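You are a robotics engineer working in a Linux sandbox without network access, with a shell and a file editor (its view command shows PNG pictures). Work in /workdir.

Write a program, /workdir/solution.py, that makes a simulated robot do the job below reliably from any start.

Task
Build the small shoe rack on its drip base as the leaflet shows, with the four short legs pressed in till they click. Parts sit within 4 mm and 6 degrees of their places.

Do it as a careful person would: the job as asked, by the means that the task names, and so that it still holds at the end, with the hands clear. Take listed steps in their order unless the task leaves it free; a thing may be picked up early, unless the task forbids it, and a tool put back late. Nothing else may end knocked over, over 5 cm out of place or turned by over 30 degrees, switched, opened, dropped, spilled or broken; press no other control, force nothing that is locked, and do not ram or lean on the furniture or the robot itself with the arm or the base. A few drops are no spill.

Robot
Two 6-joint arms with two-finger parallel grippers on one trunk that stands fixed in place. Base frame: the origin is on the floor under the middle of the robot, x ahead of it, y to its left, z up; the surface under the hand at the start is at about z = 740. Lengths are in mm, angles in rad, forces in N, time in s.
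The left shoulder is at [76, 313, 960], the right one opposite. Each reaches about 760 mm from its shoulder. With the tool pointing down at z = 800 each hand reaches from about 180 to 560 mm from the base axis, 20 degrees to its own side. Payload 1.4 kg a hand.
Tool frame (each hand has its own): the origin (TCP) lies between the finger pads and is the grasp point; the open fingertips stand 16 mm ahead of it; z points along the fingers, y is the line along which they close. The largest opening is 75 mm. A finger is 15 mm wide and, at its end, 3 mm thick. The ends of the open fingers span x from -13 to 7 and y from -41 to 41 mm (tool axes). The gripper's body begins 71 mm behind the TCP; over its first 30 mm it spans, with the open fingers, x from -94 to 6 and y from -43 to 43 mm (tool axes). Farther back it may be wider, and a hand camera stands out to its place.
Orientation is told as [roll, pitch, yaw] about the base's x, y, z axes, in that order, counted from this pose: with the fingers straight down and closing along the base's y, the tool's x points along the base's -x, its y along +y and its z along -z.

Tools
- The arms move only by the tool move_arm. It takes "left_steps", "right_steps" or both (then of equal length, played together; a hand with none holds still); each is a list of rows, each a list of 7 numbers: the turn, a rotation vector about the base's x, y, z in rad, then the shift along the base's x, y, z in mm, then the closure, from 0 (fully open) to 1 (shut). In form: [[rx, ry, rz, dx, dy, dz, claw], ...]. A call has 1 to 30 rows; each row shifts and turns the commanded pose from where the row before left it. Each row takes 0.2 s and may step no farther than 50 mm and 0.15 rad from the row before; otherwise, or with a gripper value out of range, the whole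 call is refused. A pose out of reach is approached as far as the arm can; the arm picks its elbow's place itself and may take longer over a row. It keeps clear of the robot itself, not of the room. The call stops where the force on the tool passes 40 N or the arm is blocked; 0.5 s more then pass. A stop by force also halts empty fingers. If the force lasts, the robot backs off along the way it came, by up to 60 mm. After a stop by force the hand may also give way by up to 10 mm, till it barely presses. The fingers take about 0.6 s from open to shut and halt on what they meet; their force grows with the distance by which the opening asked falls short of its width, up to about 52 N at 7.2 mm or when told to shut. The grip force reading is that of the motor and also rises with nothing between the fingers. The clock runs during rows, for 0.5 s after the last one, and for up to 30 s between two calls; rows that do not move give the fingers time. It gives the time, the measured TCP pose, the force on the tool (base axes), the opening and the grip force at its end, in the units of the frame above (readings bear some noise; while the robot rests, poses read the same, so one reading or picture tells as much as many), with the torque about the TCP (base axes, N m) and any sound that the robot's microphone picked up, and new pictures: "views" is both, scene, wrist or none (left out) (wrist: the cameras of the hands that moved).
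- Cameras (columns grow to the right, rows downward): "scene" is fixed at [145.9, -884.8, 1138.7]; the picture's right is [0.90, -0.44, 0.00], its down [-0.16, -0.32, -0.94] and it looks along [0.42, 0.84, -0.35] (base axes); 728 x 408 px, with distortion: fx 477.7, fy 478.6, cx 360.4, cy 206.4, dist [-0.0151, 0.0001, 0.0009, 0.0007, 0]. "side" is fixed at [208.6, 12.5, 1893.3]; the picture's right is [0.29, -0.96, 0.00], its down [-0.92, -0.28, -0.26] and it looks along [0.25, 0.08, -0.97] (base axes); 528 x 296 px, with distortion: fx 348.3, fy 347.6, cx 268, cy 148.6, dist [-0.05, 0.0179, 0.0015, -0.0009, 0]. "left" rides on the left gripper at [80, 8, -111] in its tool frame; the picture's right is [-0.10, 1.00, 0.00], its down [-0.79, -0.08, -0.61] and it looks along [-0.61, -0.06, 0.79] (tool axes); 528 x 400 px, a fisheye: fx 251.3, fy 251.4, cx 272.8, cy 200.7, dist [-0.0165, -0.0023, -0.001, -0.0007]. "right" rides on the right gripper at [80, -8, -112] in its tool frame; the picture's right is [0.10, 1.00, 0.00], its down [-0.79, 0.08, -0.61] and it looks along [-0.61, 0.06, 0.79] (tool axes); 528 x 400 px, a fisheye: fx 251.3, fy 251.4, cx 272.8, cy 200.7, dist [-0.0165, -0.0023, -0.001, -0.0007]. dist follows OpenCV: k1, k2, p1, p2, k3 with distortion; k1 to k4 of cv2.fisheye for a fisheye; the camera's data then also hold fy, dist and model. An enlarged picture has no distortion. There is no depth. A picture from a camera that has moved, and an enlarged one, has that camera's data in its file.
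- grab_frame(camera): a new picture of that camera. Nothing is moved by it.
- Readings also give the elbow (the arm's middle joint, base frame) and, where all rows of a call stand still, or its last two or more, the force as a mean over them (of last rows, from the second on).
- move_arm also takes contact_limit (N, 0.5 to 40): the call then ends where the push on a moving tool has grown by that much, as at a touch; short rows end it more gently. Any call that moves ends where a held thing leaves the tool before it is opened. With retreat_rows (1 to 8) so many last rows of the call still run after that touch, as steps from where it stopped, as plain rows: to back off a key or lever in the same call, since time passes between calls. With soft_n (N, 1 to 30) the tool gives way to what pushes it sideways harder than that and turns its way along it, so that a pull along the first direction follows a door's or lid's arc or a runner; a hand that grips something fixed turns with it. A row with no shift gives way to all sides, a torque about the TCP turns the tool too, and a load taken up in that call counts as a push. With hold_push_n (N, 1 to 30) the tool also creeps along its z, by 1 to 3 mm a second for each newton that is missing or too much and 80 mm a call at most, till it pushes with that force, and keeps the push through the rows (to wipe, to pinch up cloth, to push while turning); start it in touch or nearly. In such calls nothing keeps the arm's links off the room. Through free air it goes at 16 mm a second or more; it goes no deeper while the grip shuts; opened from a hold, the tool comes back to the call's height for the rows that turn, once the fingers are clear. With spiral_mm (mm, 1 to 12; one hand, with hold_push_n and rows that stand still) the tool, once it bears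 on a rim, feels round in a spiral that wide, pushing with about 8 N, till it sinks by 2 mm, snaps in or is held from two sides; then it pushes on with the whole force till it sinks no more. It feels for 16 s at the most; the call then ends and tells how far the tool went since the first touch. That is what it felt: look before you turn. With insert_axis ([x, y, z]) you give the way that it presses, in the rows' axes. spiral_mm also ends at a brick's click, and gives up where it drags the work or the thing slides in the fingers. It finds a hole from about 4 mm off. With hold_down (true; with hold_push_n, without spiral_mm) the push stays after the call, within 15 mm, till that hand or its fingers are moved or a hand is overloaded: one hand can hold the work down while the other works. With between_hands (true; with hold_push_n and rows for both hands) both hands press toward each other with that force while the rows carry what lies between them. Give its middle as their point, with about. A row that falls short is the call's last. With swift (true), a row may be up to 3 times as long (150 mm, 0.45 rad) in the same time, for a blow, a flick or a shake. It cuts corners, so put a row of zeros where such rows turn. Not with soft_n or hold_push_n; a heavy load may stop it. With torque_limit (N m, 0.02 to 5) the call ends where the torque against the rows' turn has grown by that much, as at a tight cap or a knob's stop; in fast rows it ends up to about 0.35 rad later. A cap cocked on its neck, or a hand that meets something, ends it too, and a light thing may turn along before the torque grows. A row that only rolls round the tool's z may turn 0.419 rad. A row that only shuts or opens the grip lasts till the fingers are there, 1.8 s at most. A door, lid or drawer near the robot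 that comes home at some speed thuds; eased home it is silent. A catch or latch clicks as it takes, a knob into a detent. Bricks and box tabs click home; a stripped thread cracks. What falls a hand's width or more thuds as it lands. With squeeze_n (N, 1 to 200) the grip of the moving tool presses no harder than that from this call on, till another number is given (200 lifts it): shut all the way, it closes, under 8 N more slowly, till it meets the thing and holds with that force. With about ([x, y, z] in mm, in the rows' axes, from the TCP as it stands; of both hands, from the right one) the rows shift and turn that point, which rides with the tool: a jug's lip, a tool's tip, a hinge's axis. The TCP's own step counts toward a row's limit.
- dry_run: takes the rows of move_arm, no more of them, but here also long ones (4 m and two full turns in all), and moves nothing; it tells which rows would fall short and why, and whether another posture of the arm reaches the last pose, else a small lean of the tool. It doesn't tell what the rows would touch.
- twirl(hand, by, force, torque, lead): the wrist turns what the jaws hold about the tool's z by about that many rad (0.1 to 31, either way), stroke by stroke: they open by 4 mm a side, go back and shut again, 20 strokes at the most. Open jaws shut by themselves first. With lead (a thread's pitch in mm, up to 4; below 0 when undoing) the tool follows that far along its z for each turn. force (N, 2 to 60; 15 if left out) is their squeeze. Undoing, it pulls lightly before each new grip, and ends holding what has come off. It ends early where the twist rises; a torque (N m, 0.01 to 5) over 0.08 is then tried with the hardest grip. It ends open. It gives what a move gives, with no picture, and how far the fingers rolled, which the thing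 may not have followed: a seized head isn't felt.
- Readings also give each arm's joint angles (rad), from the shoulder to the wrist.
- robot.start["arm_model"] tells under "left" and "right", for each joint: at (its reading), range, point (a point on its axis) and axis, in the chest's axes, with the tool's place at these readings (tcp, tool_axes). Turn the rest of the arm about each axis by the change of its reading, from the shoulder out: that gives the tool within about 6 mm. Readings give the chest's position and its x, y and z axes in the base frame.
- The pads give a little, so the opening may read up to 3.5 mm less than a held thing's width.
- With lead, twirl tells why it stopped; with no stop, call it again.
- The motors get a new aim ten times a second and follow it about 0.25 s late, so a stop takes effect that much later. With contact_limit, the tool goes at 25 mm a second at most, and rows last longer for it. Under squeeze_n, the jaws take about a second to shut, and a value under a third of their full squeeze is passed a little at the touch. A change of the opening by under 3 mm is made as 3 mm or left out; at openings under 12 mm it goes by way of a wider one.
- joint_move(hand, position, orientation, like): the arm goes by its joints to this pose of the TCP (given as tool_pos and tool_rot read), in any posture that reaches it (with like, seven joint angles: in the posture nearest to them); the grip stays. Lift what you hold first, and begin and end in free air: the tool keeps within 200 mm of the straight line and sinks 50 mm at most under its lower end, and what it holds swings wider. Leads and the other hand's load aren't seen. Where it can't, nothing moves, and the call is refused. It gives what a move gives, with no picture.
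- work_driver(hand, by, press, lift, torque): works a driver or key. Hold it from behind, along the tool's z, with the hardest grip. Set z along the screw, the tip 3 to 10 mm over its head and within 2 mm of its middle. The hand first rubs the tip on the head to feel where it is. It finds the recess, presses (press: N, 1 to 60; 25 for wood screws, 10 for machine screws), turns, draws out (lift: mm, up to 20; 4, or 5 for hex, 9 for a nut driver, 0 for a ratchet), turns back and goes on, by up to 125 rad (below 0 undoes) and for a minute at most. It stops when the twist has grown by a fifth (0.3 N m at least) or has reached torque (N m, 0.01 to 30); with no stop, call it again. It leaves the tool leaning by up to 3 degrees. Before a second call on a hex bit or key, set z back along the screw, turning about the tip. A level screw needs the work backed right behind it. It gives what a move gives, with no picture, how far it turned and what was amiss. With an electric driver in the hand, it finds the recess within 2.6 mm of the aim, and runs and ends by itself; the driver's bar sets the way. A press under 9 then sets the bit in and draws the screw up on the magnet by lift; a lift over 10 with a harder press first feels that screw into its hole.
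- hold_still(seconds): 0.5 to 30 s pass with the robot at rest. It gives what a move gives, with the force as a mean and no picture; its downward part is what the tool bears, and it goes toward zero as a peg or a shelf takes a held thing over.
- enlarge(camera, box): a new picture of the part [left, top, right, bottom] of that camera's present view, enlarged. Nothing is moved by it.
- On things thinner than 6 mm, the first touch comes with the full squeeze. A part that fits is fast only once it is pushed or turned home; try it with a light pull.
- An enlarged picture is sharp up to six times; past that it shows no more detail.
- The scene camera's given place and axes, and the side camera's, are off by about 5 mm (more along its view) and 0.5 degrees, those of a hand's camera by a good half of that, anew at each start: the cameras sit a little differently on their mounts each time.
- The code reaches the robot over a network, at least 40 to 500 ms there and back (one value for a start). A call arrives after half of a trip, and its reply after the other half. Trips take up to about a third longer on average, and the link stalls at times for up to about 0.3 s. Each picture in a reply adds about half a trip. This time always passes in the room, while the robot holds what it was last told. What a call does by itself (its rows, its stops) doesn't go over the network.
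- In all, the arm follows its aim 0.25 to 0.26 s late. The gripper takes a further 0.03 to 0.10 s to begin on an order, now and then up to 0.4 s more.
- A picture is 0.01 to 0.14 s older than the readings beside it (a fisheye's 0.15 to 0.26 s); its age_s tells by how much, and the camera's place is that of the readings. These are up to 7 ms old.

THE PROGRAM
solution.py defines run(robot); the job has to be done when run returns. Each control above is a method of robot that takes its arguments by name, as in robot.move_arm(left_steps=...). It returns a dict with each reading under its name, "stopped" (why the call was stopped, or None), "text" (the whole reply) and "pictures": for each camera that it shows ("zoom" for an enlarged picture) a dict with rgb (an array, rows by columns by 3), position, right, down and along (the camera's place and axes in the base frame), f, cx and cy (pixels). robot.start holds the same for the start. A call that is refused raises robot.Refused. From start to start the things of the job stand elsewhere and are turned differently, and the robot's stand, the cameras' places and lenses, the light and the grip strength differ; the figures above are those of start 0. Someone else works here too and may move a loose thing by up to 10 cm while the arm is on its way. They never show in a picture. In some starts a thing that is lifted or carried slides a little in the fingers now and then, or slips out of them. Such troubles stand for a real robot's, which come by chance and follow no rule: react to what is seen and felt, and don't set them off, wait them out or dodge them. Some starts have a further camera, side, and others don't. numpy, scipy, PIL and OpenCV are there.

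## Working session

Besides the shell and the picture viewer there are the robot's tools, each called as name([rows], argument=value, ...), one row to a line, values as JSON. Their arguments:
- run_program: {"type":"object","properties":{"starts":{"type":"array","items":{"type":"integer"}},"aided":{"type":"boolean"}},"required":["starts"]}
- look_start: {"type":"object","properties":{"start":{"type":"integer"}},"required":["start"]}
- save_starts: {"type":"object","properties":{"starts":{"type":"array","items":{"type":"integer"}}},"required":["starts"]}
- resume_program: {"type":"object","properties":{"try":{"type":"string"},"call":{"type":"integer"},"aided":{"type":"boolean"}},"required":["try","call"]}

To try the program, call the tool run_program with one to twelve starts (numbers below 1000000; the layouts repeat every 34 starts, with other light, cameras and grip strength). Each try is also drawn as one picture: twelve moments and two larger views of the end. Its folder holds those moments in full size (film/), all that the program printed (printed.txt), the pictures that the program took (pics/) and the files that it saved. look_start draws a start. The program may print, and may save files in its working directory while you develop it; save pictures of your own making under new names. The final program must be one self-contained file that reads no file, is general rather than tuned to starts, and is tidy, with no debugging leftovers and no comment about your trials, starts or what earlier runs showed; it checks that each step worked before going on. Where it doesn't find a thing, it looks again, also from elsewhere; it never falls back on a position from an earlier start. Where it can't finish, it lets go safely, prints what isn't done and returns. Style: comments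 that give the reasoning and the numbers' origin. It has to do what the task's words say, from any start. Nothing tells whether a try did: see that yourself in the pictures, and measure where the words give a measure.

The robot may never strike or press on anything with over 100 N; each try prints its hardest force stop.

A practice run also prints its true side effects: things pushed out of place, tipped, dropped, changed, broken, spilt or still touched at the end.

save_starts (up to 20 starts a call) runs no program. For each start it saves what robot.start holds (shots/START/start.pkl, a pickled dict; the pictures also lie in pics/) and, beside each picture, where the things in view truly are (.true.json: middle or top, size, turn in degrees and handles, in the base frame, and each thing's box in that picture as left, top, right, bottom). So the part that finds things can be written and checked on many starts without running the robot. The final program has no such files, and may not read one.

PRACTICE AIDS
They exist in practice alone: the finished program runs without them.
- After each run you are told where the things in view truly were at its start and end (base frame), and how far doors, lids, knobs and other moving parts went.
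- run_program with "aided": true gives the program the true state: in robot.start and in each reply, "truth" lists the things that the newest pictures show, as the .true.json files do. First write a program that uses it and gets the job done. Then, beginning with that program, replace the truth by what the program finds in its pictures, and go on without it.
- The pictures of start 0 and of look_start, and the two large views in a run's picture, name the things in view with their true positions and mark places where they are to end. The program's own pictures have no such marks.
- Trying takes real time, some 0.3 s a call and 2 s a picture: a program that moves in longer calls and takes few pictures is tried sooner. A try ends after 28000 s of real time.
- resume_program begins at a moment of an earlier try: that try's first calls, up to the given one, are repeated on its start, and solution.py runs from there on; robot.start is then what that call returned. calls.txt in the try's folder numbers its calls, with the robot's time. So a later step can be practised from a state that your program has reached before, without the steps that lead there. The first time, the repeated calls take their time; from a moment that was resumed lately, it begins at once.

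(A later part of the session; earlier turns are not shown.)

```bash
cd /workdir && cat src/d_arm.py
```

```text
# ------------------------------------------------------------------------------------------------
# Moving: the readings are off by some mm and degrees, and the joints are soft and have friction.
# ------------------------------------------------------------------------------------------------
class Trouble(Exception):
    """A step didn't go as it was meant to."""


class Missing(Trouble):
    """A thing doesn't show where it should."""

    def __init__(self, body, what="isn't where it was"):
        super().__init__(f"the {body.kind} {what}")
        self.body = body


class Dropped(Missing):
    """A part has slipped out of the fingers."""


class DeadEnd(Trouble):
    """Trying again won't help."""


class Calibration:
    """Learns from each look where the tool truly is for given joint readings (a Gaussian process).

    The error is the sum of offsets in the joints, in the room's axes and in the tool's axes, of a
    part that changes smoothly with the posture, and of a small one that holds only near here and now.
    """
    JOINTS = np.array([0.7, 0.7, 0.7, 2, 2, 2]) * DEG
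    ROOM, TOOL = spread(4, 4, 4, 2, 2, 2), spread(2, 2, 2, 1, 1, 1)
    SMOOTH, LOCAL = spread(1.5, 1.5, 1.5, 0.4, 0.4, 0.4), spread(0.8, 0.8, 0.8, 0.2, 0.2, 0.2)
    KEEP = 60  # looks

    def __init__(self, side):
        self.side, self.looks = side, []
        self.solve()

    def features(self, frames):
        R = frames[-1][..., :3, :3]
        tool = np.block([[R, 0 * R], [0 * R, R]])
        room = np.broadcast_to(np.diag(self.ROOM), tool.shape)
        return np.concatenate([jacobian(frames) * self.JOINTS, room, tool * self.TOOL], -1)

    def likeness(self, q, age):
        """Covariance of the smooth and the local part between these postures and the looks'."""
        apart, ages = cdist(q, self.q, "sqeuclidean"), np.arange(len(self.q))[::-1]
        return (np.exp(-apart / 1.0)[..., None] * self.SMOOTH**2
                + np.exp(-apart / 0.1 - abs(np.reshape(age, (-1, 1)) - ages) / 4)[..., None] * self.LOCAL**2)

    def covariance(self, q, age):
        blocks = np.einsum("abi,ij->aibj", self.likeness(q, age), np.eye(6)).reshape(6 * len(q), 6 * len(self.q))
        return blocks + self.features(arm_frames(q, self.side)).reshape(-1, 18) @ self.F.T

    def solve(self):
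        n = len(self.looks)
        self.q = np.array([look[0] for look in self.looks]).reshape(n, 6)
        self.F = self.features(arm_frames(self.q, self.side)).reshape(-1, 18)
        K = self.covariance(self.q, np.arange(n)[::-1])
        for k, look in enumerate(self.looks):
            K[6 * k:6 * k + 6, 6 * k:6 * k + 6] += look[2]
        self.inverse = np.linalg.inv(K)
        self.weights = self.inverse @ np.ravel([look[1] for look in self.looks])

    def add(self, q, true, covariance):
        """A look: the tool's true pose, and its covariance as a twist in the tool's axes. The first looks
        start from far off and have few things to go by, so they count for less."""
        axes, more = np.kron(np.eye(2), true[:3, :3]), 1 + 15 / (1 + len(self.looks)) ** 2
        noise = axes @ covariance @ axes.T + np.diag((more * spread(0.2, 0.2, 0.2, 0.06, 0.06, 0.06)) ** 2)
        self.looks = self.looks[1 - self.KEEP:] + [(q, way(forward(q, self.side), true), noise)]
        self.solve()

    def sway(self):
        """How the looks' errors would change if all things were shifted (x, y) or turned over the table."""
        A = np.zeros((len(self.q), 6, 3))
        A[:, 0, 0] = A[:, 1, 1] = A[:, 5, 2] = 1
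        A[:, :3, 2] = np.cross(EZ, forward(self.q, self.side)[:, :3, 3])
        return A.reshape(-1, 3)

    def follow_room(self, change):
        errors = (self.sway() @ change).reshape(-1, 6)
        self.looks = [(q, error + more, noise) for (q, error, noise), more in zip(self.looks, errors)]
        self.solve()

    def error(self, q, frames):
        near = (self.likeness(q.reshape(-1, 6), 0) * self.weights.reshape(-1, 6)).sum(1)
        return self.features(frames) @ (self.F.T @ self.weights) + near.reshape(q.shape)

    def true(self, q):
        frames = arm_frames(q, self.side)
        return moved(frames[-1], self.error(q, frames))

    def joints(self, T, rounds=4):
        """The readings at which the tool truly has these poses."""
        q = inverse(T, self.side)
        for _ in range(rounds):
            q = inverse(moved(T, -self.error(q, arm_frames(q, self.side))), self.side)
        return q

    def doubt(self, q):
        """Standard deviations of the tool's true pose, as a twist in its own axes."""
        frames = arm_frames(q, self.side)
        F, k = self.features(frames), self.covariance(q[None], 0)
        C = F @ F.T + np.diag(self.SMOOTH**2 + self.LOCAL**2) - k @ self.inverse @ k.T
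        axes = np.kron(np.eye(2), frames[-1][:3, :3])
        return np.sqrt(np.diag(axes.T @ C @ axes))


class Arm:
    """One arm with its hand and camera. Poses given to it and taken from it are true ones."""
    # From hysteresis loops and from presses on the table: the part of a command that friction swallows,
    # the gears' slack that the readings don't show (both rad), and the joints' stiffness (N mm per rad).
    FRICTION = np.array([4, 13, 8.5, 7, 7.5, 7]) / 1000
    SLACK = np.array([2.8, 0, 0, 0, 1.8, 1]) / 1000
    STIFFNESS = np.array([80, 80, 80, 40, 10, 10]) * 1000.0
    SAG = spread(4, 4, 10, 0.6, 0.6, 0.6)  # how far the tool may rest off its command in free air
    # Swings of the command, in units of FRICTION, that die away and leave each joint amid its play.
    SHAKE = np.outer([1.7, 1.7, -1.45, -1.45, 1.2, 1.2, -1, -1, 0.8, 0.8, -0.6, -0.6, 0], [1, 1, -1, 1, 1, 1])

    def __init__(self, robot, side):
        self.robot, self.side, self.calibration = robot, side, Calibration(side)
        self.hand = Body("hand")
        self.eye = Body("eye", None, self.hand, MOUNT[side], spread(1.6, 1.6, 3.5, 0.3, 0.3, 0.3))
        self.eye.wood = wood_tones(robot.start["pictures"][side])
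        self.grip = Body("grip", None, self.hand)  # how the held part has shifted between the pads
        self.held, self.opening, self.clicked, self.lag = None, 75.0, False, np.zeros(6)
        self.view = View(robot.start["pictures"][side], self.eye)
        self.take_in(robot.start)
        locate([self.view], [self.hand], [self.eye])  # the fingers in the picture tell how the camera sits
        self.eye.put(self.hand, self.eye.rel, np.zeros(6))
        self.command, self.bias, self.play = forward(self.q, side), np.zeros(6), np.zeros(6)

    def take_in(self, reply):
        self.reply, self.q = reply, inverse(read_pose(reply, self.side), self.side) - self.lag
        self.width, self.has_looked = reply[self.side + "_grip_width"], False
        self.hand.shape = HandShape(self.width)
        self.reckon()

    def reckon(self):
        self.hand.put(None, self.calibration.true(self.q), 1.5 * self.calibration.doubt(self.q))

    @property
    def pose(self):
        return self.hand.rel

    def balls(self, q, opening=None, loaded=True):
        """The hand, what it holds and the arm's links as balls, for a stack of joint angles."""
        tool = hand_balls(self.width if opening is None else opening)
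        if loaded and self.held:
            part = self.held.shape.balls
            tool = np.r_[tool, np.c_[apply(self.grip.rel @ self.held.rel, part[:, :3]), part[:, 3]]]
        frames, true = arm_frames(q, self.side), self.calibration.true(q)
        return np.concatenate([placed(true, tool), placed(true @ np.linalg.solve(frames[-1], frames[3]), WRIST_BALLS),
                               placed(frames[2], FOREARM_BALLS), placed(frames[1], UPPER_ARM_BALLS)], 1)

    def aims(self, angles):
        """The commands for these joint angles. The bias is a shift in the room's axes and a turn in the tool's."""
        return shift(*self.bias[:3]) @ forward(np.array(angles), self.side) @ pose(turn(self.bias[3:]))

    def learn(self, missing):
        """Adds to the bias what the joints are missing, but no more than 12 mm or 2 degrees at a time."""
        now, wanted = forward(np.array([self.q, self.q + missing]), self.side)
        more = np.r_[way(now, wanted)[:3], untwist(inv(now) @ wanted)[3:]]
        self.bias = self.bias + more / max(1, norm(more[:3]) / 12, norm(more[3:]) / (2 * DEG))

    def send(self, commands):
        """Plays these commanded poses, one a row; rows that would be too long are split."""
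        rows = []
        for T in commands:
            step = way(self.command, T)
            n = int(max(norm(step[:3]) / 49, norm(step[3:]) / 0.145)) + 1
            rows += [[*(step[3:] / n).tolist(), *(step[:3] / n).tolist(), 1 - self.opening / 75.5]] * n
            self.command = T
        for k in range(0, len(rows), 30):
            self.heed(self.robot.move_arm(**{self.side + "_steps": rows[k:k + 30]}))

    def heed(self, reply):
        """Takes in the reply to a move, and raises what went wrong in it."""
        self.take_in(reply)
        self.clicked |= "snap" in reply["text"]
        if reply["stopped"]:  # the robot goes on from where it has stopped
            self.command, self.bias, self.play = read_pose(reply, self.side), np.zeros(6), np.zeros(6)
        if self.held and self.width < WIDTH[self.held.kind] - 5:  # the pads give by 3.5 mm at the most
            part, self.held = self.held, None
            part.put(None, part.pose, np.zeros(6))
            raise Dropped(part, "slipped out of the fingers")
        if reply["stopped"]:
            raise Trouble(f"the {self.side} arm was stopped: {reply['stopped']}")

    def lead(self, q, force):
        """The command's lead over q that makes the tool push with this force."""
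        return jacobian(arm_frames(q, self.side))[:3].T @ np.array(force, float) / self.STIFFNESS

    def follow(self, path, force=(0, 0, 0), learn=0.6, rest=1):
        """Goes through these joint angles. Each joint's command leads by its friction, in the way that
        it moves; what is still missing at the end goes into the bias, by the share `learn`."""
        angles, before = [], self.q
        for q in path:
            self.play = np.clip(self.play + (q - before) / 0.0015, -1, 1)
            angles.append(q + self.play * (self.FRICTION + self.SLACK) + self.lead(q, force))
            before = q
        self.lag = self.play * self.SLACK
        self.send(self.aims(angles + angles[-1:] * rest))
        if learn and norm(way(forward(path[-1], self.side), forward(self.q, self.side))[:3]) > 25:
            self.relax()
            raise Trouble(f"the {self.side} arm fell short")
        self.learn(learn * abs(self.play) * (path[-1] - self.q))

    def line(self, T, step=8.0, **how):
        """Moves the tool straight to T, by `step` mm a row."""
        v = way(self.pose, T)
        n = int(max(norm(v[:3]), 200 * norm(v[3:])) / step) + 1
        self.follow(self.calibration.joints(stations(self.pose, T, n)), **how)

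    def enter(self, T):
        """Moves straight to T between things, in two halves. Held back by one, it leaves the way it came.
        Friction alone may leave it 10 mm off, but not at a second go."""
        start = self.pose
        for goal in stations(start, T, 2):
            for limit in (8, 10):
                self.line(goal, step=5)
                if norm(way(self.pose, goal)[:3]) < limit:
                    break
            else:
                self.relax()
                self.line(start, learn=0)
                raise Trouble(f"something is in the {self.side} hand's way")

    def shake(self, T, force=(0, 0, 0), learn=0.75, size=1.0):
        q = self.calibration.joints(T)
        self.play, self.lag = np.zeros(6), np.zeros(6)
        self.send(self.aims(q + self.lead(q, force) + size * self.SHAKE * (self.FRICTION + self.SLACK)))
        self.learn(learn * (q - self.q))

    def miss(self, T, points):
        """How far (level, upright) these points of the tool's axes are from where T would have them."""
        off = apply(T, points) - apply(self.pose, points)
        return norm(off[:, :2]).max(), abs(off[:, 2]).max()

    def settle(self, T, points=((0, 0, 0),), within=0.8, tries=3):
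        """Comes to rest at T in free air."""
        for _ in range(tries):
            level, upright = self.miss(T, points)
            if level < within and upright < 3 * within:
                break
            self.shake(T)

    def set_opening(self, opening):
        if opening != self.opening:
            self.opening = opening
            self.send([self.command] * 4)

    def relax(self):
        """Takes away any push by commanding the place where the arm is, and forgets what a contact has added
        to the bias. Rows only add to the robot's command; joint_move sets it, whatever it has become."""
        self.bias, self.play = np.clip(self.bias, -self.SAG, self.SAG), np.zeros(6)
        T = self.aims(self.q)
        try:
            reply = self.robot.joint_move(hand=self.side, position=T[:3, 3].tolist(),
                                          orientation=Rotation.from_matrix(T[:3, :3] @ DOWN).as_euler("xyz").tolist(),
                                          like=list(self.reply[self.side + "_joint angles"]))
        except self.robot.Refused:
            self.send(stations(self.command, T, 3))
        else:
            self.command = T
            self.heed(reply)
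```

```bash
cd /workdir && cat src/e_plan.py
```

```text
# ------------------------------------------------------------------------------------------------
# Planning: which hand takes which part by which grip, and by which way it gets there.
# ------------------------------------------------------------------------------------------------
FAR = 30.0      # mm: gaps wider than this aren't told apart
MARGIN = 7.0    # mm between each open finger and the part
FINGERTIPS = shift(0, 0, -15)  # a grip that keeps the fingers off the table under a thin part


def clearance(balls, bodies, others=()):
    """For each set of balls in a stack, the least gap to the table, the bodies and other balls."""
    points, radii = balls[..., :3], balls[..., 3]
    gaps = np.minimum(points[..., 2] - TABLE - radii, FAR)
    low, high = (points - radii[..., None]).min(1), (points + radii[..., None]).max(1)
    for body in bodies:
        T, shape = body.pose, body.shape
        middle, half = apply(T, (shape.low + shape.high) / 2), abs(T[:3, :3]) @ (shape.high - shape.low) / 2
        rows = np.flatnonzero(((low < middle + half + FAR) & (high > middle - half - FAR)).all(1))
        local = apply(inv(T), points[rows])
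        i, j = np.nonzero(norm(np.maximum(np.maximum(shape.low - local, local - shape.high), 0)) - radii[rows] < FAR)
        for k in range(0, len(i), 20000):
            a, b = i[k:k + 20000], j[k:k + 20000]
            gaps[rows[a], b] = np.minimum(gaps[rows[a], b], shape.distance(local[a, b]) - radii[rows[a], b])
    if len(others):
        reach = others[:, 3:] + FAR
        for k in np.flatnonzero(((low < (others[:, :3] + reach).max(0)) & (high > (others[:, :3] - reach).min(0))).all(1)):
            gaps[k] = np.minimum(gaps[k], (cdist(points[k], others[:, :3]) - others[:, 3]).min(1) - radii[k])
    return gaps.min(1)


def side_gap(poses, balls, bodies):
    """For a thing of balls at each of these poses, its least gap to the bodies as seen from above."""
    balls = placed(poses, balls)
    balls[..., 2] = TABLE + 500
    return clearance(balls, [Body("", block_shape(([*b.shape.low[:2], 0], [*b.shape.high[:2], 1000])), None, b.pose) for b in bodies])


def stand_gap(q):
    """The hand's gap to the room that the robot keeps it out of: its stand and the arm's foot.

    The sizes are those at which dry_run reports the robot's body; they hold to about 8 mm.
    """
    hand = np.array([[87, 0, -120, 10], [-3, -12, 8, 9], [-3, 12, 8, 9], [-44, 0, -166, 25]]
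                    + [[x, y, -76, 21] for x in (-78, -10) for y in (-30, 30)], float)
    x, y, z, radius = np.moveaxis(placed(forward(q, "left"), hand), 2, 0)
    foot = arm_foot("left")
    blocks = np.array([[x - 175, z - 861], [np.hypot(x - foot[0], y - foot[1]) - 65, z - 1040]])
    gaps = np.hypot(*np.maximum(blocks, 0).swapaxes(0, 1)) + np.minimum(blocks.max(1), 0)
    return (gaps.min(0) - radius).min(1)


def joint_room(q):
    return np.minimum(q - JOINT_LOW, JOINT_HIGH - q)


def posture_cost(q):
    """Grows as joints near their ends, the elbow gets straight and the hand nears the stand: no room is left
    there to correct. An elbow bent by 0.6 rad leaves 23 mm of reach, one bent by 0.25 only 4."""
    room = joint_room(q)
    good, cost = room.min(-1) > 0, np.full(q.shape[:-1], np.inf)
    q, room = q[good], room[good]
    cost[good] = (((0.12 / (room + 0.05)) ** 2 + 400 * np.maximum(0.04 - room, 0)).sum(1)
                  + 25 * ramp(q[:, 2] - FOREARM_RISE, 0.6, 0.25) ** 2 + 0.3 * q[:, 4] ** 2 + 0.05 * q[:, 5] ** 2 + gap_cost(stand_gap(q) / 2.5))
    return cost


def gap_cost(gap):
    """A gap of 3 mm is about what the hand may be off by after a look."""
    return np.where(gap > 0, (4 / np.maximum(gap - 1, 2)) ** 2 + 8 * np.maximum(3 - gap, 0), np.inf)


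def make_grips(kind):
    """The tool's poses in a part's axes, and how little each is liked.

    The fingers close across the part and lean along it. A lean of 20 to 40 degrees lays the longest
    line of the part on the pads, and lets the camera see the part's end.
    """
    grips = []
    for lean in range(-60, 81, 10):
        liking = ((lean - 30) / 45) ** 2
        if kind in ("leg", "post"):
            length, depths = (LEG, (9, 18)) if kind == "leg" else (POST, (20, 36))
            grips += [(pose(aim(0, lean * DEG), [0, 0, length - s]), liking + 0.5 * (s < 12)) for s in depths]
        elif kind == "rod" and -20 <= lean <= 60:
            grips += [(pose(aim(90 * DEG, lean * DEG), [0, y, 0]) @ shift(0, 0, -3), liking + (y / 40) ** 2)
                      for y in (-45, -20, 0)]
        elif kind == "bar" and -30 <= lean <= 60:
            grips += [(pose(aim(k * 90 * DEG, lean * DEG), [0, k * y, 27]), liking + (y / 40) ** 2)
                      for y in (-40, -20, 0, 20) for k in (-1, 1)]
        elif kind == "handle" and -20 <= lean <= 60:
            grips += [(pose(rot_y(side * DEG) @ aim(90 * DEG, lean * DEG), [0, y, HOOP_TOP]),
                       liking + (y / 45) ** 2 + (side / 60) ** 2) for y in (-35, 0, 35) for side in range(-60, 61, 15)]
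        elif kind == "base" and 0 <= lean <= 50:  # a boss, by the fingertips, which stay above the rim
            grips += [(pose(aim(yaw * DEG, lean * DEG), [x, y, 26]) @ shift(0, 0, -9), liking)
                      for x in (-SOCKET_X, SOCKET_X) for y in (-SOCKET_Y, SOCKET_Y) for yaw in range(0, 360, 20)]
    grips += [(grip, 10 + abs(lean) / 30) for lean in range(-30, 31, 10) for grip in spare_grips(kind, lean * DEG)]
    return np.array([g for g, _ in grips]), np.array([liking for _, liking in grips])


def spare_grips(kind, lean):
    """Grips for a part that has fallen and lies on its side, or upside down."""
    if kind in ("leg", "post"):
        length = SHAPES[kind].high[2]
        return [pose(aim(0, np.pi / 2 + lean), [0, 0, share * length]) @ FINGERTIPS for share in (0.2, 0.35, 0.5, 0.65, 0.8)]
    along = aim(90 * DEG, lean)
    if kind == "rod":
        return [pose(along, [0, y, 0]) @ FINGERTIPS for y in (-90, -45, 0)]
    if kind == "handle":
        return [pose(rot_y(side * DEG) @ along, [0, y, HOOP_TOP]) @ FINGERTIPS for y in (-35, 0, 35) for side in (-90, 90)]
    if kind == "bar":  # over its teeth, by the fingers' front halves, or else from below
        return [pose(rot_y(side * DEG) @ rot_z(end) @ along, [0, y * np.cos(end), 23]) @ shift(0, 0, -back)
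                for side, back in ((-90, 10), (90, 10), (180, 5)) for end in (0, np.pi) for y in (-44, -20, 20)]
    return []


def make_twins(kind):
    """The changes of a part's axes that leave it looking the same."""
    spins = np.arange(24) * 15 * DEG
    if kind in ("leg", "post"):
        flip = pose(rot_x(np.pi), [0, 0, LEG if kind == "leg" else POST])
        return np.array([end @ pose(rot_z(a)) for end in (np.eye(4), flip) for a in spins])
    if kind == "rod":
        return np.array([pose(rot_z(end) @ rot_y(a)) for end in (0, np.pi) for a in spins])
    return np.array([pose(rot_z(end)) for end in ((0,) if kind == "bar" else (0, np.pi))])


GRIPS = {kind: make_grips(kind) for kind in WIDTH}
TWINS = {kind: make_twins(kind) for kind in WIDTH}
LIFT = {"bar": 36, "leg": 34, "post": 34, "rod": 26, "handle": 34}  # out of a socket, and 12 mm more
# A loose bar rolls to face the pads as they shut, so the hand may take it leaning across it: degrees, cost.
ROLLS = {0: 0.0, -10: 1.5, 10: 1.5, -18: 3.0, 18: 3.0}


def reach_table(arm, kind, place, grips, bodies=None, loose=False):
    """For each grip, the cost of holding a part at `place` and of lifting it from there, and the twin of
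    `place` that gives it. Without bodies, only the joints count."""
    twins, extra = TWINS[kind], 0
    if loose and kind == "bar":
        twins = np.array([shift(0, 0, 23) @ pose(rot_y(a * DEG)) @ shift(0, 0, -23) for a in ROLLS])
        extra = np.c_[list(ROLLS.values())]
    tools = (place @ twins)[:, None] @ grips
    cost = np.full(tools.shape[:2], np.inf)
    q = inverse(tools, arm.side)
    near = (tools[..., 2, 2] < 0.3) & (joint_room(q)[..., [0, 1, 3, 4, 5]].min(-1) > -0.25)
    if near.any():
        cost[near] = sum(posture_cost(arm.calibration.joints(raised(tools[near], z), 2)) for z in (0, LIFT[kind])) / 2
    good = np.isfinite(cost)
    if bodies is not None and good.any():
        balls = arm.balls(arm.calibration.joints(tools[good], 3), WIDTH[kind] + 2 * MARGIN, loaded=False)
        cost[good] += gap_cost(np.min([clearance(balls + [0, 0, z, 0], bodies) for z in (0, 18, LIFT[kind])], 0))
    return (cost + extra).min(0), place @ twins[(cost + extra).argmin(0)]


def crowding(kind):
    """For each grip, a cost for taking up the half of the part that the other hand needs in a handover."""
    balls = placed(GRIPS[kind][0], hand_balls(WIDTH[kind]))
    along = balls[..., 1] if kind in ("handle", "rod", "bar") else SHAPES[kind].high[2] / 2 - balls[..., 2]
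    return np.maximum((along + balls[..., 3]).max(1) + 6, 0) / 10


def meeting_poses(side, bodies):
    """Tool poses in the free room before the chest, where both hands reach with ease, and their costs: a part
    that slips should fall on the table, and not far."""
    places = np.array([[[x, 0, z, 110]] for x in (330, 420, 500) for z in (900, 980, 1060, 1140)], float)
    gaps = clearance(places, bodies)
    places = places[gaps >= min(gaps.max(), 0), 0, :3]
    turns = [aim(-SIDE[side] * yaw * DEG, tilt * DEG) @ rot_z(roll * DEG)
             for yaw in range(0, 91, 15) for tilt in range(15, 106, 15) for roll in range(-105, 106, 15)]
    costs = (places[:, 2] - 900) / 300 + ramp(places[:, 0] - front_of(bodies), 60, 0)
    return np.array([pose(R, place) for place in places for R in turns]), np.repeat(costs, len(turns))


def front_of(bodies):
    """The least x to which the table is known to reach."""
    return min(b.corners()[:, 0].min() for b in bodies if b.parent is None)


def plan_handover(giver, taker, kind, grip, wanted, bodies):
    """The giver holds a part by `grip`; `wanted` is what each grip would cost the taker afterward.
    Returns the cost, the giver's pose, and the part's twin and the grip for the taker."""
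    grips, opening = GRIPS[kind][0], WIDTH[kind] + 2 * MARGIN
    choice = [k for k in np.argsort(wanted + crowding(kind))[:24] if np.isfinite(wanted[k])]
    pairs = np.array(list(itertools.product(range(len(TWINS[kind])), choice)), int).reshape(-1, 2)
    relative = inv(grip) @ TWINS[kind][pairs[:, 0]] @ grips[pairs[:, 1]]
    balls = np.r_[hand_balls(WIDTH[kind]), hand_balls(opening)[:52]]
    cost = wanted[pairs[:, 1]]
    for width in (WIDTH[kind], opening):  # lifted by 2 m, the table doesn't count
        gap = clearance(placed(raised(relative, 2000), hand_balls(width)), [], balls + [0, 0, 2000, 0])
        cost = cost + gap_cost(gap - 3) / 2
    best = [k for k in np.argsort(cost)[:150] if np.isfinite(cost[k])]
    meetings, own = meeting_poses(giver.side, bodies)
    own = own + posture_cost(giver.calibration.joints(meetings, 2))
    meetings, own = (part[np.argsort(own)[:1500]] for part in (meetings, own))
    total = own[:, None] + cost[best] + posture_cost(inverse(meetings[:, None] @ relative[best], taker.side))
    results = []
    for i, j in zip(*np.unravel_index(np.argsort(total, None)[:min(120, np.isfinite(total).sum())], total.shape)):
        tools = meetings[i] @ relative[best[j]] @ np.array([np.eye(4), shift(0, 0, -45)])
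        mine, theirs = giver.calibration.joints(meetings[i:i + 1]), taker.calibration.joints(tools)
        fixed, moving = giver.balls(mine, opening, loaded=False), taker.balls(theirs, opening)
        room = min(clearance(fixed, bodies).min(), clearance(moving, bodies).min(),
                   clearance(moving[:, -2 - LINKS:], [], fixed[0]).min(), clearance(fixed[:, -2 - LINKS:], [], moving[0]).min())
        if room > 20:
            twin, k = pairs[best[j]]
            results.append((own[i] + cost[best[j]] + posture_cost(theirs).mean(), meetings[i], TWINS[kind][twin], grips[k]))
            if len(results) > 5:
                break
    return min(results, key=lambda r: r[0], default=(np.inf,))


def waypoints(arm, ends, count):
    """Joint angles through which a way between two ends may lead: poses above and behind them, and `count`
    random ones, each between the ends and around them."""
    rng, tools = np.random.default_rng(0), arm.calibration.true(ends)
    poses = [moved(T, np.r_[up * EZ - back * unit((T[:3, 3] - arm_foot(arm.side)) * [1, 1, 0]), 0, 0, 0])
             for T in tools for up, back in ((25, 0), (60, 0), (110, 0), (25, 40), (70, 70), (150, 50), (200, 120))]
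    poses += [T @ shift(0, 0, -back) for T in tools for back in (40, 100)]
    steps = rng.normal([-20, 0, 50, 0, 0, 0], [60, 60, 50, 0.2, 0.2, 0.2], (count, 6)) * rng.uniform(0.2, 2, (count, 1))
    around = arm.calibration.joints(np.r_[poses, moved(tools[np.arange(count) % 2], steps)])
    between = ends[0] + rng.random((count, 1)) * (ends[1] - ends[0])
    between += rng.normal([0, -0.3, -0.1, 0, 0, 0], [0.2, 0.25, 0.3, 0.4, 0.2, 0.3], (count, 6))
    return np.clip(np.r_[around, between], JOINT_LOW + 0.03, JOINT_HIGH - 0.03)


def plan_route(arm, goal, bodies, other, opening=None):
    """Corners (joint angles) of a free way from where the arm is to `goal`: the shortest through some
    waypoints, checked leg by leg, and as far from all things as can be. None if there is none."""
    ends, fixed = np.array([arm.q, goal]), other.balls(other.q[None])[0]
    levers = np.array([500, 500, 400, 250, 200, 130])  # mm that the hand moves for one rad of each joint

    def gaps(q):
        balls = arm.balls(q, opening)
        load = balls[:, len(hand_balls(0)):-LINKS]  # the robot's body doesn't reach past x = 150
        return np.minimum(np.minimum(clearance(balls, bodies, fixed), stand_gap(q) - 6),
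                          (load[..., 0] - load[..., 3]).min(1, initial=np.inf) - 150)

    def free(q, wanted):
        """Near the ends, the gap has only to grow from what it is there."""
        return gaps(q) >= np.minimum((tight + wanted / 130 * cdist(q * levers, ends * levers)).min(1), wanted)

    tight = gaps(ends) - 1.5
    for wanted, count in ((20, 30), (11, 60), (4, 120)):
        nodes = waypoints(arm, ends, count)
        nodes = np.r_[ends, nodes[free(nodes, wanted)]]
        lengths, checked = cdist(nodes * levers, nodes * levers), set()
        costs = 40 + lengths
        for _ in range(5 * count):
            before = dijkstra(costs, indices=0, return_predecessors=True)[1]
            if before[1] < 0:
                break
            route = [1]
            while route[0]:
                route.insert(0, before[route[0]])
            for a, b in zip(route, route[1:]):
                if (a, b) not in checked:
                    if not free(np.linspace(nodes[a], nodes[b], 4 + int(lengths[a, b] / 14)), wanted).all():
                        costs[a] *= 1.03  # the other legs from there are likely blocked as well
                        costs[a, b] = costs[b, a] = 0
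                        break
                    checked.add((a, b))
            else:
                return nodes[route]
    return None


def eased(arm, corners):
    """Rows along the corners that start and end each leg gently, so that no corner is cut."""
    path = []
    for a, b in zip(corners, corners[1:]):
        balls = arm.balls(np.linspace(a, b, 6))[..., :3]
        length, done = max(norm(np.diff(balls, axis=0)).max(1).sum(), 1e-3), 0.0
        while done < length:
            done += min(7 + 0.7 * done, 5 + 0.45 * (length - done), 45)
            path.append(a + (b - a) * min(done / length, 1))
    return path
```

```bash
cd /workdir && cat src/f_scene.py
```

```text
# ------------------------------------------------------------------------------------------------
# The table: what stands on it, where to look at it from, and how to get about over it.
# ------------------------------------------------------------------------------------------------
STANDING = spread(0.7, 0.7, 0, 0, 0, 0.2)  # a thing on the table, from one look to the next
NEW = spread(6, 9, 0, 0, 0, 3)             # a thing that was found by its colour
FALLEN = spread(3, 3, 3, 3, 3, 3)          # and a part that was found as an odd spot
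WHOLE_TABLE = np.array([[170, -660], [960, 660]])  # what the hands can reach of it, and a little more
SPOTS = np.mgrid[200:900:50, -600:601:50, TABLE + 20:TABLE + 21].reshape(3, -1).T
FITS, GONE = 0.55, 0.38  # share of a thing's edges that is found: about 0.7 in the right place, under 0.3 elsewhere


def kit():
    """The things that are sought beside the base, each with what stands in it, all about the origin."""
    def make(kind, parent=None, rel=None, sigma=None):
        return Body(kind, SHAPES[kind], parent, on_table(0, 0, 0) if rel is None else rel, sigma)

    holder, rest, leaflet = make("holder"), make("rest"), make("leaflet")
    parts = [make(kind, holder, shift(HOLDER_ROWS[kind], y, HOLDER_FLOOR), spread(0.3, 0.3, 0, 1, 1, 0))
             for kind in ("leg", "post") for y in np.linspace(-SOCKET_Y, SOCKET_Y, 4)]
    parts += [make("handle", holder, shift(x, 0, HOLDER_FLOOR), spread(0.5, 0.5, 0, 0, 1, 0.3)) for x in HOLDER_ROWS["handle"]]
    rods = [make("rod", rest, shift((k - 2.5) * ROD_PITCH, 0, 23), spread(0.5, 1.5, 0, 0, 0, 0.1)) for k in range(6)]
    card = make("card", leaflet, pose(rot_y(29.7 * DEG), [0, 0, 46]))
    return [[holder] + parts, [rest] + rods] + [[make("bar")] for _ in range(4)] + [[leaflet, card]]


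def lookouts(side):
    """Joint angles, well inside their ranges, at which the camera faces the table."""
    q = np.random.default_rng(0).uniform([-1.4, -0.9, 0.8, -0.6, -0.9, -1.7], [0.6, 1.0, 2.7, 1.38, 0.9, 1.7], (40000, 6))
    q[:, 0] *= SIDE[side]
    eyes = np.concatenate([forward(part, side) @ MOUNT[side] for part in np.split(q, 10)])
    clear = eyes[:, :3, :3] @ unit([0, -0.4, 1])  # the middle of the picture's part above the fingers
    x, y, z = eyes[:, :3, 3].T
    q = q[(clear[:, 2] < -0.25) & (x > 150) & (y * SIDE[side] > -120) & (z > TABLE + 130)]
    return q[stand_gap(q) > 30]


def parked(arm):
    """Joint angles with the hand high up and off to its own side."""
    k = SIDE[arm.side]
    return inverse(pose(aim(k * 10 * DEG, 30 * DEG), [350, k * 430, 1060]), arm.side)


class Table:
    surveyed = False

    def __init__(self, robot):
        self.robot, self.things, self.base = robot, [], None
        self.lost = []  # things, each with what stands in it, that are to be found again
        self.arms = [Arm(robot, side) for side in SIDE]
        self.lookouts = {arm: lookouts(arm.side) for arm in self.arms}

    def other(self, arm):
        return self.arms[arm is self.arms[0]]

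    def free_arms(self):
        return [arm for arm in self.arms if not arm.held]

    def obstacles(self, *but):
        return [b for b in self.things if b not in but and b.chain()[-1].kind != "hand"]

    def roots(self):
        """The things that stand on the table by themselves, and whose edges are fitted."""
        return [b for b in self.things if b.parent is None and b.sigma.any()]

    def family(self, body):
        return [b for b in self.things if body in b.chain()]

    # -- getting about ---------------------------------------------------------------------------
    def route(self, arm, T, opening=None):
        return plan_route(arm, arm.calibration.joints(T), self.obstacles(), self.other(arm), opening)

    def go(self, arm, T, opening=None):
        """Takes the tool to T by a free way. If there is none, the other arm first makes room."""
        if opening is not None:
            arm.set_opening(opening)
        corners, other = self.route(arm, T), self.other(arm)
        if corners is None and not other.held:
            self.park(other)
            corners = self.route(arm, T)
        if corners is None:
            raise Trouble(f"no free way for the {arm.side} arm")
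        arm.follow(eased(arm, corners), rest=2)

    def park(self, arm):
        corners = self.route(arm, arm.calibration.true(parked(arm))) if norm(arm.q - parked(arm)) > 0.15 else None
        if corners is not None:
            arm.follow(eased(arm, corners), rest=2)

    # -- looking ---------------------------------------------------------------------------------
    def screens(self, arm, *own):
        """Gives what may hide things from this arm's camera: all things, and the other arm as it is now."""
        other = self.other(arm)
        arms = [Body("arm", Balls(other.balls(other.q[None], loaded=False)[0])), *own]
        return lambda: arms + [b for b in self.things if b.kind not in ("rest", "unknown")]

    def known(self):
        """The lines (a, b, c: a x + b y + c < 0 inside) 30 mm around all things, once all are found. The
        table's front edge may be nearer than that."""
        if self.surveyed:
            corners = np.concatenate([b.corners()[:, :2] for b in self.roots()])
            return np.r_[ConvexHull(corners).equations - [0, 0, 30], [[-1, 0, corners[:, 0].min()]]]

    def picture(self, arm, points=None):
        """A new picture of this arm's camera; with points, an enlarged one of the room around them."""
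        if points is None:
            picture = self.robot.grab_frame(camera=arm.side)["pictures"][arm.side]
        else:  # the 528 px span 170 mm or more: on a finer scale the shapes' own errors would show
            c = apply(inv(arm.eye.pose), points)
            pixels = arm.view.pixels(c)
            half = max(np.ptp(pixels, axis=0).max() / 2 + 12, np.clip(arm.view.focal[0] * 85 / norm(c).mean(), 44, 70))
            middle = np.clip((pixels.min(0) + pixels.max(0)) / 2, half, arm.view.size - half)
            box = np.r_[middle - half, middle + half].astype(int).tolist()
            picture = self.robot.enlarge(camera=arm.side, box=box)["pictures"]["zoom"]
        return View(picture, arm.eye, self.screens(arm, arm.hand), self.known())

    def look(self, arms, focus=(), close=None):
        """Fits the hands, what they hold and the things in `focus` to new pictures. `close` gives sets of
        points of which enlarged pictures are taken as well. Returns, for each thing of which enough shows,
        the share of its edges that lie where they should."""
        fresh, views = [arm for arm in arms if not arm.has_looked or close is None], []
        before = {root: root.corners() for root in self.roots()}
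        for arm in fresh:
            arm.view = self.picture(arm)
            views.append(arm.view)
            self.orient(arm)
        views += self.close_ups(arms, close()) if close else []
        for arm in arms:
            own = [view for view in views if view.eye is arm.eye]
            if any(view is not arm.view for view in own):
                locate(own, outlined(self.obstacles()), [arm.hand], tries=0)
        loose = list(focus) + [arm.grip for arm in arms if arm.held]
        for body in loose:
            if body.kind == "bar" and body.parent is None and len(views) > 1:
                self.face_bar(body, views)
            self.fit_one(views, body)
        for arm in arms:
            if arm.held and len(arms) > 1:  # the other camera sees what this one can't tell
                locate(views, outlined(self.things), [arm.hand], tries=2)
                self.fit_one(views, arm.grip)
                hit, total = tally([view for view in views if view.eye is not arm.eye], [arm.held])
                if hit < (FITS + 0.05) * total:
                    self.widen(views, outlined(self.things), arm.hand, 2.5)
                locate(views, outlined(self.things), [arm.hand, arm.grip], tries=0, catch=9)
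        shares = self.fit(arms, fresh, views, loose)
        for root, corners in before.items():
            if norm(root.corners() - corners).max() > 22:
                raise Trouble(f"the {root.kind} stands elsewhere than it seemed")
        return shares

    def close_ups(self, arms, sets):
        """Enlarged pictures of sets of points, best by a camera whose hand holds nothing; one does for all
        sets if they lie within 120 px."""
        views = []
        for arm in sorted(arms, key=lambda arm: arm.held is not None):
            able = [arm.view.sees(points, self.things).all() and off_axis(arm, points) < 0.8 for points in sets]
            mine, sets = ([points for points, can in zip(sets, able) if can == want] for want in (True, False))
            if mine and np.ptp(arm.view.pixels(apply(inv(arm.eye.pose), np.concatenate(mine))), axis=0).max() < 120:
                mine = [np.concatenate(mine)]
            views += [self.picture(arm, points) for points in mine]
        return views

    def widen(self, views, shown, body, factor):
        """Seeks a body that fits badly farther around its home, and keeps the result if it is clearly better."""
        near, sigma, (hit, total) = body.rel, body.sigma, tally(views, shown)
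        body.rel, body.sigma = body.home, sigma * factor
        locate(views, shown, [body], tries=4, blur=6)
        locate(views, shown, [body], tries=2)
        better, of = tally(views, shown)
        self.note_find(body, 'wide', hit, total, better / (of + 1e-9))
        if better - GONE * of > hit - GONE * total + max(6, 0.03 * total):
            body.home = near = body.rel
        body.rel, body.sigma = near, sigma

    def fit_one(self, views, body):
        """Fits one thing by itself. A held one that doesn't fit nearby may have slid in the fingers."""
        shown = outlined(self.family(body))
        locate(views, shown, [body], tries=2)
        hit, total = tally(views, shown)
        if body.kind == "grip" and hit < (FITS - 0.05) * total:
            self.widen(views, shown, body, np.array([4, 1, 4, 1, 4, 1]))
        if body.kind == "grip" and shown[0].kind == "rod":  # only its ends tell where it lies along its length
            along = np.r_[shown[0].rel[:3, 1] / body.sigma[:3], 0, 0, 0]
            take_best(samples(views, shown), [body], [d * along for d in np.arange(-15, 16, 1.5)], 4, (2.0, 1.2))

    def orient(self, arm):
        """Fits the hand to its picture. A thing that isn't where it was is sought in the same picture."""
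        world = outlined(self.obstacles())
        locate([arm.view], world, [arm.hand], blur=6 if arm.hand.sigma[3:].max() > 2 * DEG else 3)
        hit, total = tally([arm.view], world)
        if hit < FITS * total:
            self.widen([arm.view], world, arm.hand, 2.5)
        score = agreement(samples([arm.view], world))
        for root in self.roots():
            hit, total = sum((score.get(b, 0) for b in self.family(root)), np.zeros(2))
            if total > 25 and hit < GONE * total and self.find(arm.view, self.family(root), around(root.pose)):
                arm.hand.rel = arm.hand.home
                locate([arm.view], world, [arm.hand, root])

    def fit(self, arms, fresh, views, loose):
        """The last fit of a look, of everything at once. The arms with a fresh picture learn from it."""
        things = outlined(self.things)
        free = [arm.hand for arm in arms] + list(dict.fromkeys(loose + self.roots()))
        covariance = np.linalg.inv(locate(views, things, free, tries=0, rounds=2))
        own = {body: covariance[6 * k:6 * k + 6, 6 * k:6 * k + 6] for k, body in enumerate(free)}
        for arm in arms:
            hit, total = tally([arm.view], outlined(self.obstacles()))
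            self.note_find(arm.hand, 'fit', hit, total, 0)
            if arm in fresh and hit > GONE * total:
                arm.calibration.add(arm.q, arm.pose, own[arm.hand] * np.outer(arm.hand.sigma, arm.hand.sigma))
            arm.has_looked = True
        score = agreement(samples(views, things))
        for body in self.roots():
            hit, total = sum((score.get(b, 0) for b in self.family(body)), np.zeros(2))
            shrink = np.clip(np.sqrt(np.diag(own[body])), 0.5, 1) if hit > FITS * total > 50 else 1
            body.put(None, body.rel, np.maximum(body.sigma * shrink, STANDING))
        for arm in self.arms:
            arm.grip.home = arm.grip.rel
        return {body: hit / total for body, (hit, total) in score.items() if total > 6}

    def lookout(self, arm, points, worth, field=0.92):
        """The tool pose, well clear of all else, from which the points are best seen within `field` rad of
        the camera's axis, with its worth. worth(places) gives that of each point from each camera place."""
        q, other = self.lookouts[arm], self.other(arm)
        eyes = arm.calibration.true(q) @ arm.eye.rel
        value = worth(eyes[:, :3, 3]) * np.exp(-0.04 * norm(q - arm.q))[:, None]
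        for part in np.array_split(np.arange(len(q)), 8):
            value[part] *= in_sight((points - eyes[part, None, :3, 3]) @ eyes[part, :3, :3], field)
        best = np.argsort(-value.sum(1))[:min(1200, value.any(1).sum())]
        balls = arm.balls(q[best], 0) + [0, 0, 0, 30]
        best = best[clearance(balls, self.obstacles(), other.balls(other.q[None])[0]) > 10][:80]
        screens = self.screens(arm)()
        total, k = max(((value[k] @ ~hidden(eyes[k, :3, 3], points, screens), k) for k in best), default=(0, 0))
        return total, arm.calibration.true(q[k])

    # -- finding ---------------------------------------------------------------------------------
    def sightings(self, view, family, region):
        """Where a thing, with what stands in it, fits a view, the best place first. Gives for each the worth,
        whether the edges of all its parts fit, and the pose."""
        root, results = family[0], []
        before, self.things = (self.things, root.rel, root.sigma), list(dict.fromkeys(self.things + family))
        root.rel = on_table(0, 0, 0)
        for score, T in scan(view, family, region, 6):
            if root.kind in ("base", "rest") and T[:3, 0] @ before[1][:3, 0] < 0:  # both ends look alike
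                T = T @ pose(rot_z(np.pi))
            root.put(None, T @ on_table(0, 0, 0), NEW)
            locate([view], outlined(family), [root], rounds=1)
            found = agreement(samples([view], outlined(family))).values()
            hit, total = sum(found, np.zeros(2))
            self.note_find(root, score, hit, total, min((h / t for h, t in found if t > 10), default=0))
            if hit > (GONE + 0.05) * total > 12:
                fits = hit > FITS * total and all(h > GONE * t for h, t in found if t > 10)
                fits &= root.kind != "leaflet" or score > 0.8  # its print is full of edges
                results.append((hit / (total + 15) + 0.4 * score, fits, root.rel))
        self.things = before[0]
        root.put(None, *before[1:])
        return sorted(results, key=lambda r: -r[0])

    def find(self, view, family, region):
        """Takes a thing into the known ones where it fits a view well, if it does anywhere in the region."""
        for _, fits, T in self.sightings(view, family, region):
            if fits:
                self.things = list(dict.fromkeys(self.things + family))
                family[0].put(None, T, NEW)
                family[0].facing = 0
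                return True
        return False

    def note_find(self, *a):
        pass

    def face_bar(self, bar, views):
        """Tells to which side a bar's pockets open, by fitting it both ways round. Earlier looks count too."""
        start, sigma, results = bar.rel, bar.sigma, []
        for yaw, earlier in ((0, bar.facing), (np.pi, 0)):
            bar.put(None, start @ pose(rot_z(yaw)), NEW / 2)
            locate(views, [bar], [bar], tries=2)
            hit, total = tally(views, [bar])
            results.append((hit - 0.5 * total + earlier, bar.rel))
        self.note_find(bar, 'face', results[0][0], results[1][0], bar.facing)
        bar.put(None, max(results, key=lambda r: r[0])[1], sigma)
        bar.facing = abs(results[0][0] - results[1][0])

    def recentre(self):
        """The first picture sets the things' axes no better than that hand's readings. This moves all things
        together, over the table, to where the looks of both arms agree best with their readings."""
        both = [(arm.calibration, arm.calibration.sway()) for arm in self.arms]
        change = -np.linalg.solve(sum(A.T @ c.inverse @ A for c, A in both), sum(A.T @ c.weights for c, A in both))
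        for body in self.obstacles():
            if body.parent is None:
                body.put(None, pose(rot_z(change[2]), [*change[:2], 0]) @ body.rel, body.sigma)
        for arm in self.arms:
            arm.calibration.follow_room(change)
            arm.reckon()

    def anchor(self, arm):
        """An arm's first look may be 6 degrees off. It is fitted to the base, which can't be mistaken."""
        base, view = Body("base", SHAPES["base"], None, on_table(0, 0, 0)), View(arm.view.lens, arm.eye, lambda: [arm.hand])
        for score, T in scan(view, [base], WHOLE_TABLE, 1):
            base.put(None, T @ base.rel, 8 * NEW)
            view.screens = lambda: [arm.hand, base]
            refine(samples([view], [base]), [base, arm.hand], 18, (9, 7, 5, 4, 3, 2))
            locate([view], [base], [base, arm.hand], tries=0, rounds=3)
            hit, total = tally([view], [base])
            self.note_find(base, score, hit, total, 0)
            if hit > FITS * total > 70:
                if self.base is None:
                    self.base = base
                    self.things.append(base)
                    base.put(None, base.rel, STANDING)
                twin = max(base.pose @ TWINS["base"], key=lambda T: T[:3, 0] @ self.base.pose[:3, 0])
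                arm.hand.rel = self.base.pose @ inv(twin) @ arm.pose
                return True
        arm.reckon()
        return False

    def go_look(self, arms, points, weights, past, field=0.92):
        """Takes a picture of the points, and if possible of the base, from a place unlike the past ones."""
        if self.base:
            corners = apply(self.base.pose, np.mgrid[-180:181:180, -95:96:95, 20:21].reshape(3, -1).T)
            points = np.r_[points, corners]
            weights = np.r_[weights / weights.sum(), np.full(9, 0.03 if arms[0].calibration.looks else 1)]
            field = np.r_[np.full(len(points) - 9, field), np.full(9, 0.92)]

        def worth(eyes):
            return weights * overlook(eyes, points) * np.clip(cdist(eyes, past).min(1, keepdims=True) / 80, 0.1, 1)

        (total, T), arm = max(((self.lookout(arm, points, worth, field), arm) for arm in arms), key=lambda r: r[0][0])
        if total > 0:
            self.go(arm, T, opening=0)
        arm.view = self.picture(arm)
        past.append(arm.eye.pose[:3, 3])
        return arm

    def confirm(self, family, T, past):
        """Has a close look at a place where a thing seemed to be. Returns the arm that looked."""
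        root = family[0]
        root.put(None, T, NEW)
        points = np.concatenate([b.corners() for b in outlined(family)])
        arm = self.go_look(self.free_arms(), points, np.ones(len(points)), past, 0.65 if root.kind == "bar" else 0.85)
        self.orient(arm)
        views = [arm.view]
        if self.find(arm.view, family, around(T, 50)) and root.kind == "bar":
            views.append(self.picture(arm, root.corners()))
            self.face_bar(root, views)
            hit, total = tally(views, [root])
            self.note_find(root, 'confirm', hit, total, 0)
            if hit < (GONE + 0.1) * total:
                self.things.remove(root)
        self.fit([arm], [arm], views, [])
        return arm

    def seek(self, wanted, middle, width):
        """Looks at the spots seen the least, with each arm in turn, and follows up what shows there, till all
        wanted things are found. They are likeliest within `width` of `middle`. A place that was looked at in
        vain counts for less. Returns what isn't found."""
        need, leads, tried, past, turns = likelihood(middle, width), [], [], [np.zeros(3)], itertools.cycle(self.free_arms())
        for count in range(18 + 3 * len(wanted)):
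            first = {family[0].kind: family for family in wanted[::-1]}
            leads = [(worth, kind, T) for worth, kind, T in leads if kind in first and not any(covers(b, T) for b in self.roots())]
            best = max(leads, key=lambda lead: lead[0], default=[0])
            if best[0] > np.interp(count, (10, 25), (0.55, 0.4)) and all(arm.calibration.looks for arm in self.arms):
                tried.append(best[1:])
                leads = [(worth * 0.65 ** (kind == best[1] and alike(T, best[2])), kind, T) for worth, kind, T in leads]
                arm = self.confirm(first[best[1]], best[2], past)
            else:
                arm = self.go_look([next(turns)], SPOTS, need, past)
                if not (arm.calibration.looks or self.anchor(arm)):
                    continue
                self.orient(arm)
                self.fit([arm], [arm], [arm.view], [])
            for family in wanted:  # the leaflet is only to be kept clear of, and needs no close look
                if family[0].kind == "leaflet" and family[0] not in self.things:
                    self.find(arm.view, family, WHOLE_TABLE)
            wanted = [family for family in wanted if family[0] not in self.things]
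            if not wanted:
                break
            need *= 1 - 0.8 * arm.view.sees(SPOTS, self.things) * overlook(arm.eye.pose[None, :3, 3], SPOTS)[0]
            for kind, family in {family[0].kind: family for family in wanted}.items():
                found = self.sightings(arm.view, family, WHOLE_TABLE)
                leads += [(worth * 0.87 ** sum(k == kind and alike(T, U) for k, U in tried), kind, T)
                          for n, (worth, _, T) in enumerate(found) if not any(alike(T, better[2]) for better in found[:n])]
        return [family[0] for family in wanted]

    @contextlib.contextmanager
    def keeping_off(self, *boxes):
        """Meanwhile the hands keep out of these boxes over the table, in which unknown things may be."""
        unknown = Body("unknown", block_shape(*boxes), None, on_table(0, 0, 0))
        self.things.append(unknown)
        try:
            yield
        finally:
            self.things.remove(unknown)

    def survey(self):
        """Finds all things. Till then the hands keep over the posts' height, and off the leaflet's side."""
        with self.keeping_off(([150, -900, 0], [1200, 900, 140]), ([560, -900, 0], [1200, 900, 270])):
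            missing = self.seek(kit(), [500, 0], 260)
        if missing and missing[0].kind != "leaflet":
            raise DeadEnd(f"the {missing[0].kind if self.base else 'base'} can't be found")
        self.recentre()
        self.surveyed = True

    # -- finding again ---------------------------------------------------------------------------
    def overview(self, points, weights, past, enlarged=False):
        """A look by a free arm from a lookout. Its views stay true when the arm moves on."""
        arm = self.go_look(self.free_arms(), points, weights, past, 0.7 if enlarged else 0.92)
        self.orient(arm)
        views = [arm.view] + (self.close_ups([arm], [points]) if enlarged else [])
        self.fit([arm], [arm], views, [])
        hand = Body("hand", arm.hand.shape, None, arm.pose)
        eye = Body("eye", None, hand, arm.eye.rel)
        eye.wood = arm.eye.wood
        return [View(view.lens, eye, self.screens(arm, hand), self.known()) for view in views]

    def fit_fallen(self, part, views, starts):
        """Fits a part from each of these poses, a bar also turned over. Returns the best fit's pose and its
        lead over the other ways round."""
        middle, results = (part.shape.low + part.shape.high) / 2, []
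        flips = [(1, 1, 1), (1, -1, -1), (-1, 1, -1), (-1, -1, 1)][:4 if part.kind == "bar" else 1]
        for T, flip in itertools.product(starts, flips):
            part.put(None, T @ pose(np.diag(flip), middle - middle * flip), FALLEN)
            locate(views, [part], [part], tries=2)
            hit, total = tally(views, [part])
            sunk = max(-3 - clearance(placed(part.pose[None], part.shape.balls), [
                b for b in self.obstacles(part) if b.kind != "unknown"])[0], 0)
            self.note_find(part, 'fallen', hit, total, sunk)
            results.append((hit - GONE * total - 2 * sunk, part.pose))
        worth, T = max(results, key=lambda r: r[0])
        return T, worth - max((w for w, U in results if len(flips) > 1 and norm(way(T, U)[3:]) > 1), default=0)

    def hunt(self, part):
        """Seeks a part that may lie in any way, first around where it was. What looks like it is looked at
        closely, till it fits from two sides. Tells whether it was found."""
        guess, need = part.pose, likelihood(part.corners().mean(0)[:2], 60)
        maps, views, past, promising, agreed = [], [], [np.zeros(3)], False, 0
        for _ in range(16):
            part.rel = guess
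            new = self.overview(part.corners(), np.ones(8), past, True) if promising else self.overview(SPOTS, need, past)
            need *= 1 - 0.6 * new[0].sees(SPOTS) * overlook(new[0].eye.pose[None, :3, 3], SPOTS)[0]
            maps, views = maps[-2:] + [(new[0], odd_map(new[0], self.base))], views[-4:] + new
            self.things.append(part)
            guess, lead = self.fit_fallen(part, views, [guess] + fallen_poses(maps, part.shape)[:1 if agreed else 4])
            part.rel = guess
            (hit, total), (all_hit, all_total) = tally(new, [part]), tally(views, [part])
            agreed = (agreed + (hit > (GONE + 0.08) * total > 6)) * promising
            promising = all_hit > GONE * all_total > 4
            self.note_hunt(part, maps, views, agreed, lead)
            if promising and agreed >= 2 and lead > 10:
                part.put(self.base, inv(self.base.pose) @ guess, FALLEN / 2)
                return True
            self.things.remove(part)
        return False

    def note_hunt(self, *a):
        pass

    def forget(self, body):
        self.lost.append(self.family(body))
        self.things = [b for b in self.things if b not in self.lost[-1]]

    def find_lost(self):
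        """A thing that stood on the table is sought standing, as someone may have moved it; a part also lying."""
        while self.lost:
            family = self.lost[0]
            body, corners = family[0], np.concatenate([b.corners() for b in family])
            stood = body.parent is None and body.sigma.any()
            height = corners[:, 2].max() - TABLE if stood else BAR_HEIGHT
            with self.keeping_off(([*corners.min(0)[:2] - 100, 0], [*corners.max(0)[:2] + 100, height])):
                body.put(None, body.pose, body.sigma)
                last = body.pose
                if not stood or body.kind in ("leg", "post") or self.seek([family], last[:2, 3], 80):
                    body.rel = last
                    if body.kind not in LIFT or not self.hunt(body):
                        raise DeadEnd(f"the {body.kind} can't be found")
            self.lost.pop(0)


def likelihood(middle, width):
    """For each of the spots on the table, how likely a thing is there."""
    return np.exp(-0.5 * (norm(SPOTS[:, :2] - middle) / width) ** 2) + 0.01


def outlined(bodies):
    return [b for b in bodies if len(b.shape.edges)]


def around(T, distance=125):
    """The region near a pose; by default, where a thing may be that someone has moved by up to 10 cm."""
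    return T[:2, 3] + [[-distance], [distance]]


def covers(body, T):
    """Whether a pose's origin lies over or under the body, or within 10 mm of that."""
    place = (inv(body.pose) @ T)[:2, 3]
    return ((place > body.shape.low[:2] - 10) & (place < body.shape.high[:2] + 10)).all()


def alike(A, B):
    """Whether two long things at these poses would stand in each other's way, one along the other."""
    across, along = abs((inv(A) @ B)[:2, 3])
    return across < 24 and along < 130 and abs(wrap(yaw_of(A) - yaw_of(B), np.pi)) < 30 * DEG


def off_axis(arm, points):
    """The angle from the axis of the arm's camera to the middle of the points."""
    return np.arccos(unit(apply(inv(arm.eye.pose), points).mean(0))[2])


def in_sight(c, field):
    """Which points, in the camera's axes, show well: off the picture's border and the shut fingers."""
    across, down = np.moveaxis(unit(c[..., :2]) * np.arctan2(norm(c[..., :2]), c[..., 2])[..., None], -1, 0)
    return (np.hypot(across, down) < field) & (abs(down) < 0.72) & (down < 0.9 * np.maximum(abs(across) - 0.15, 0) - 0.2)


def overlook(eyes, spots):
    """How well (0 to 1) each spot on the table is seen from each place: from near, and from above."""
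    distance = cdist(eyes, spots)
    steep = (eyes[:, 2:] - spots[:, 2]) / distance
    return np.clip((750 - distance) / 300, 0, 1) * np.clip((steep - 0.35) / 0.35, 0, 1)
```

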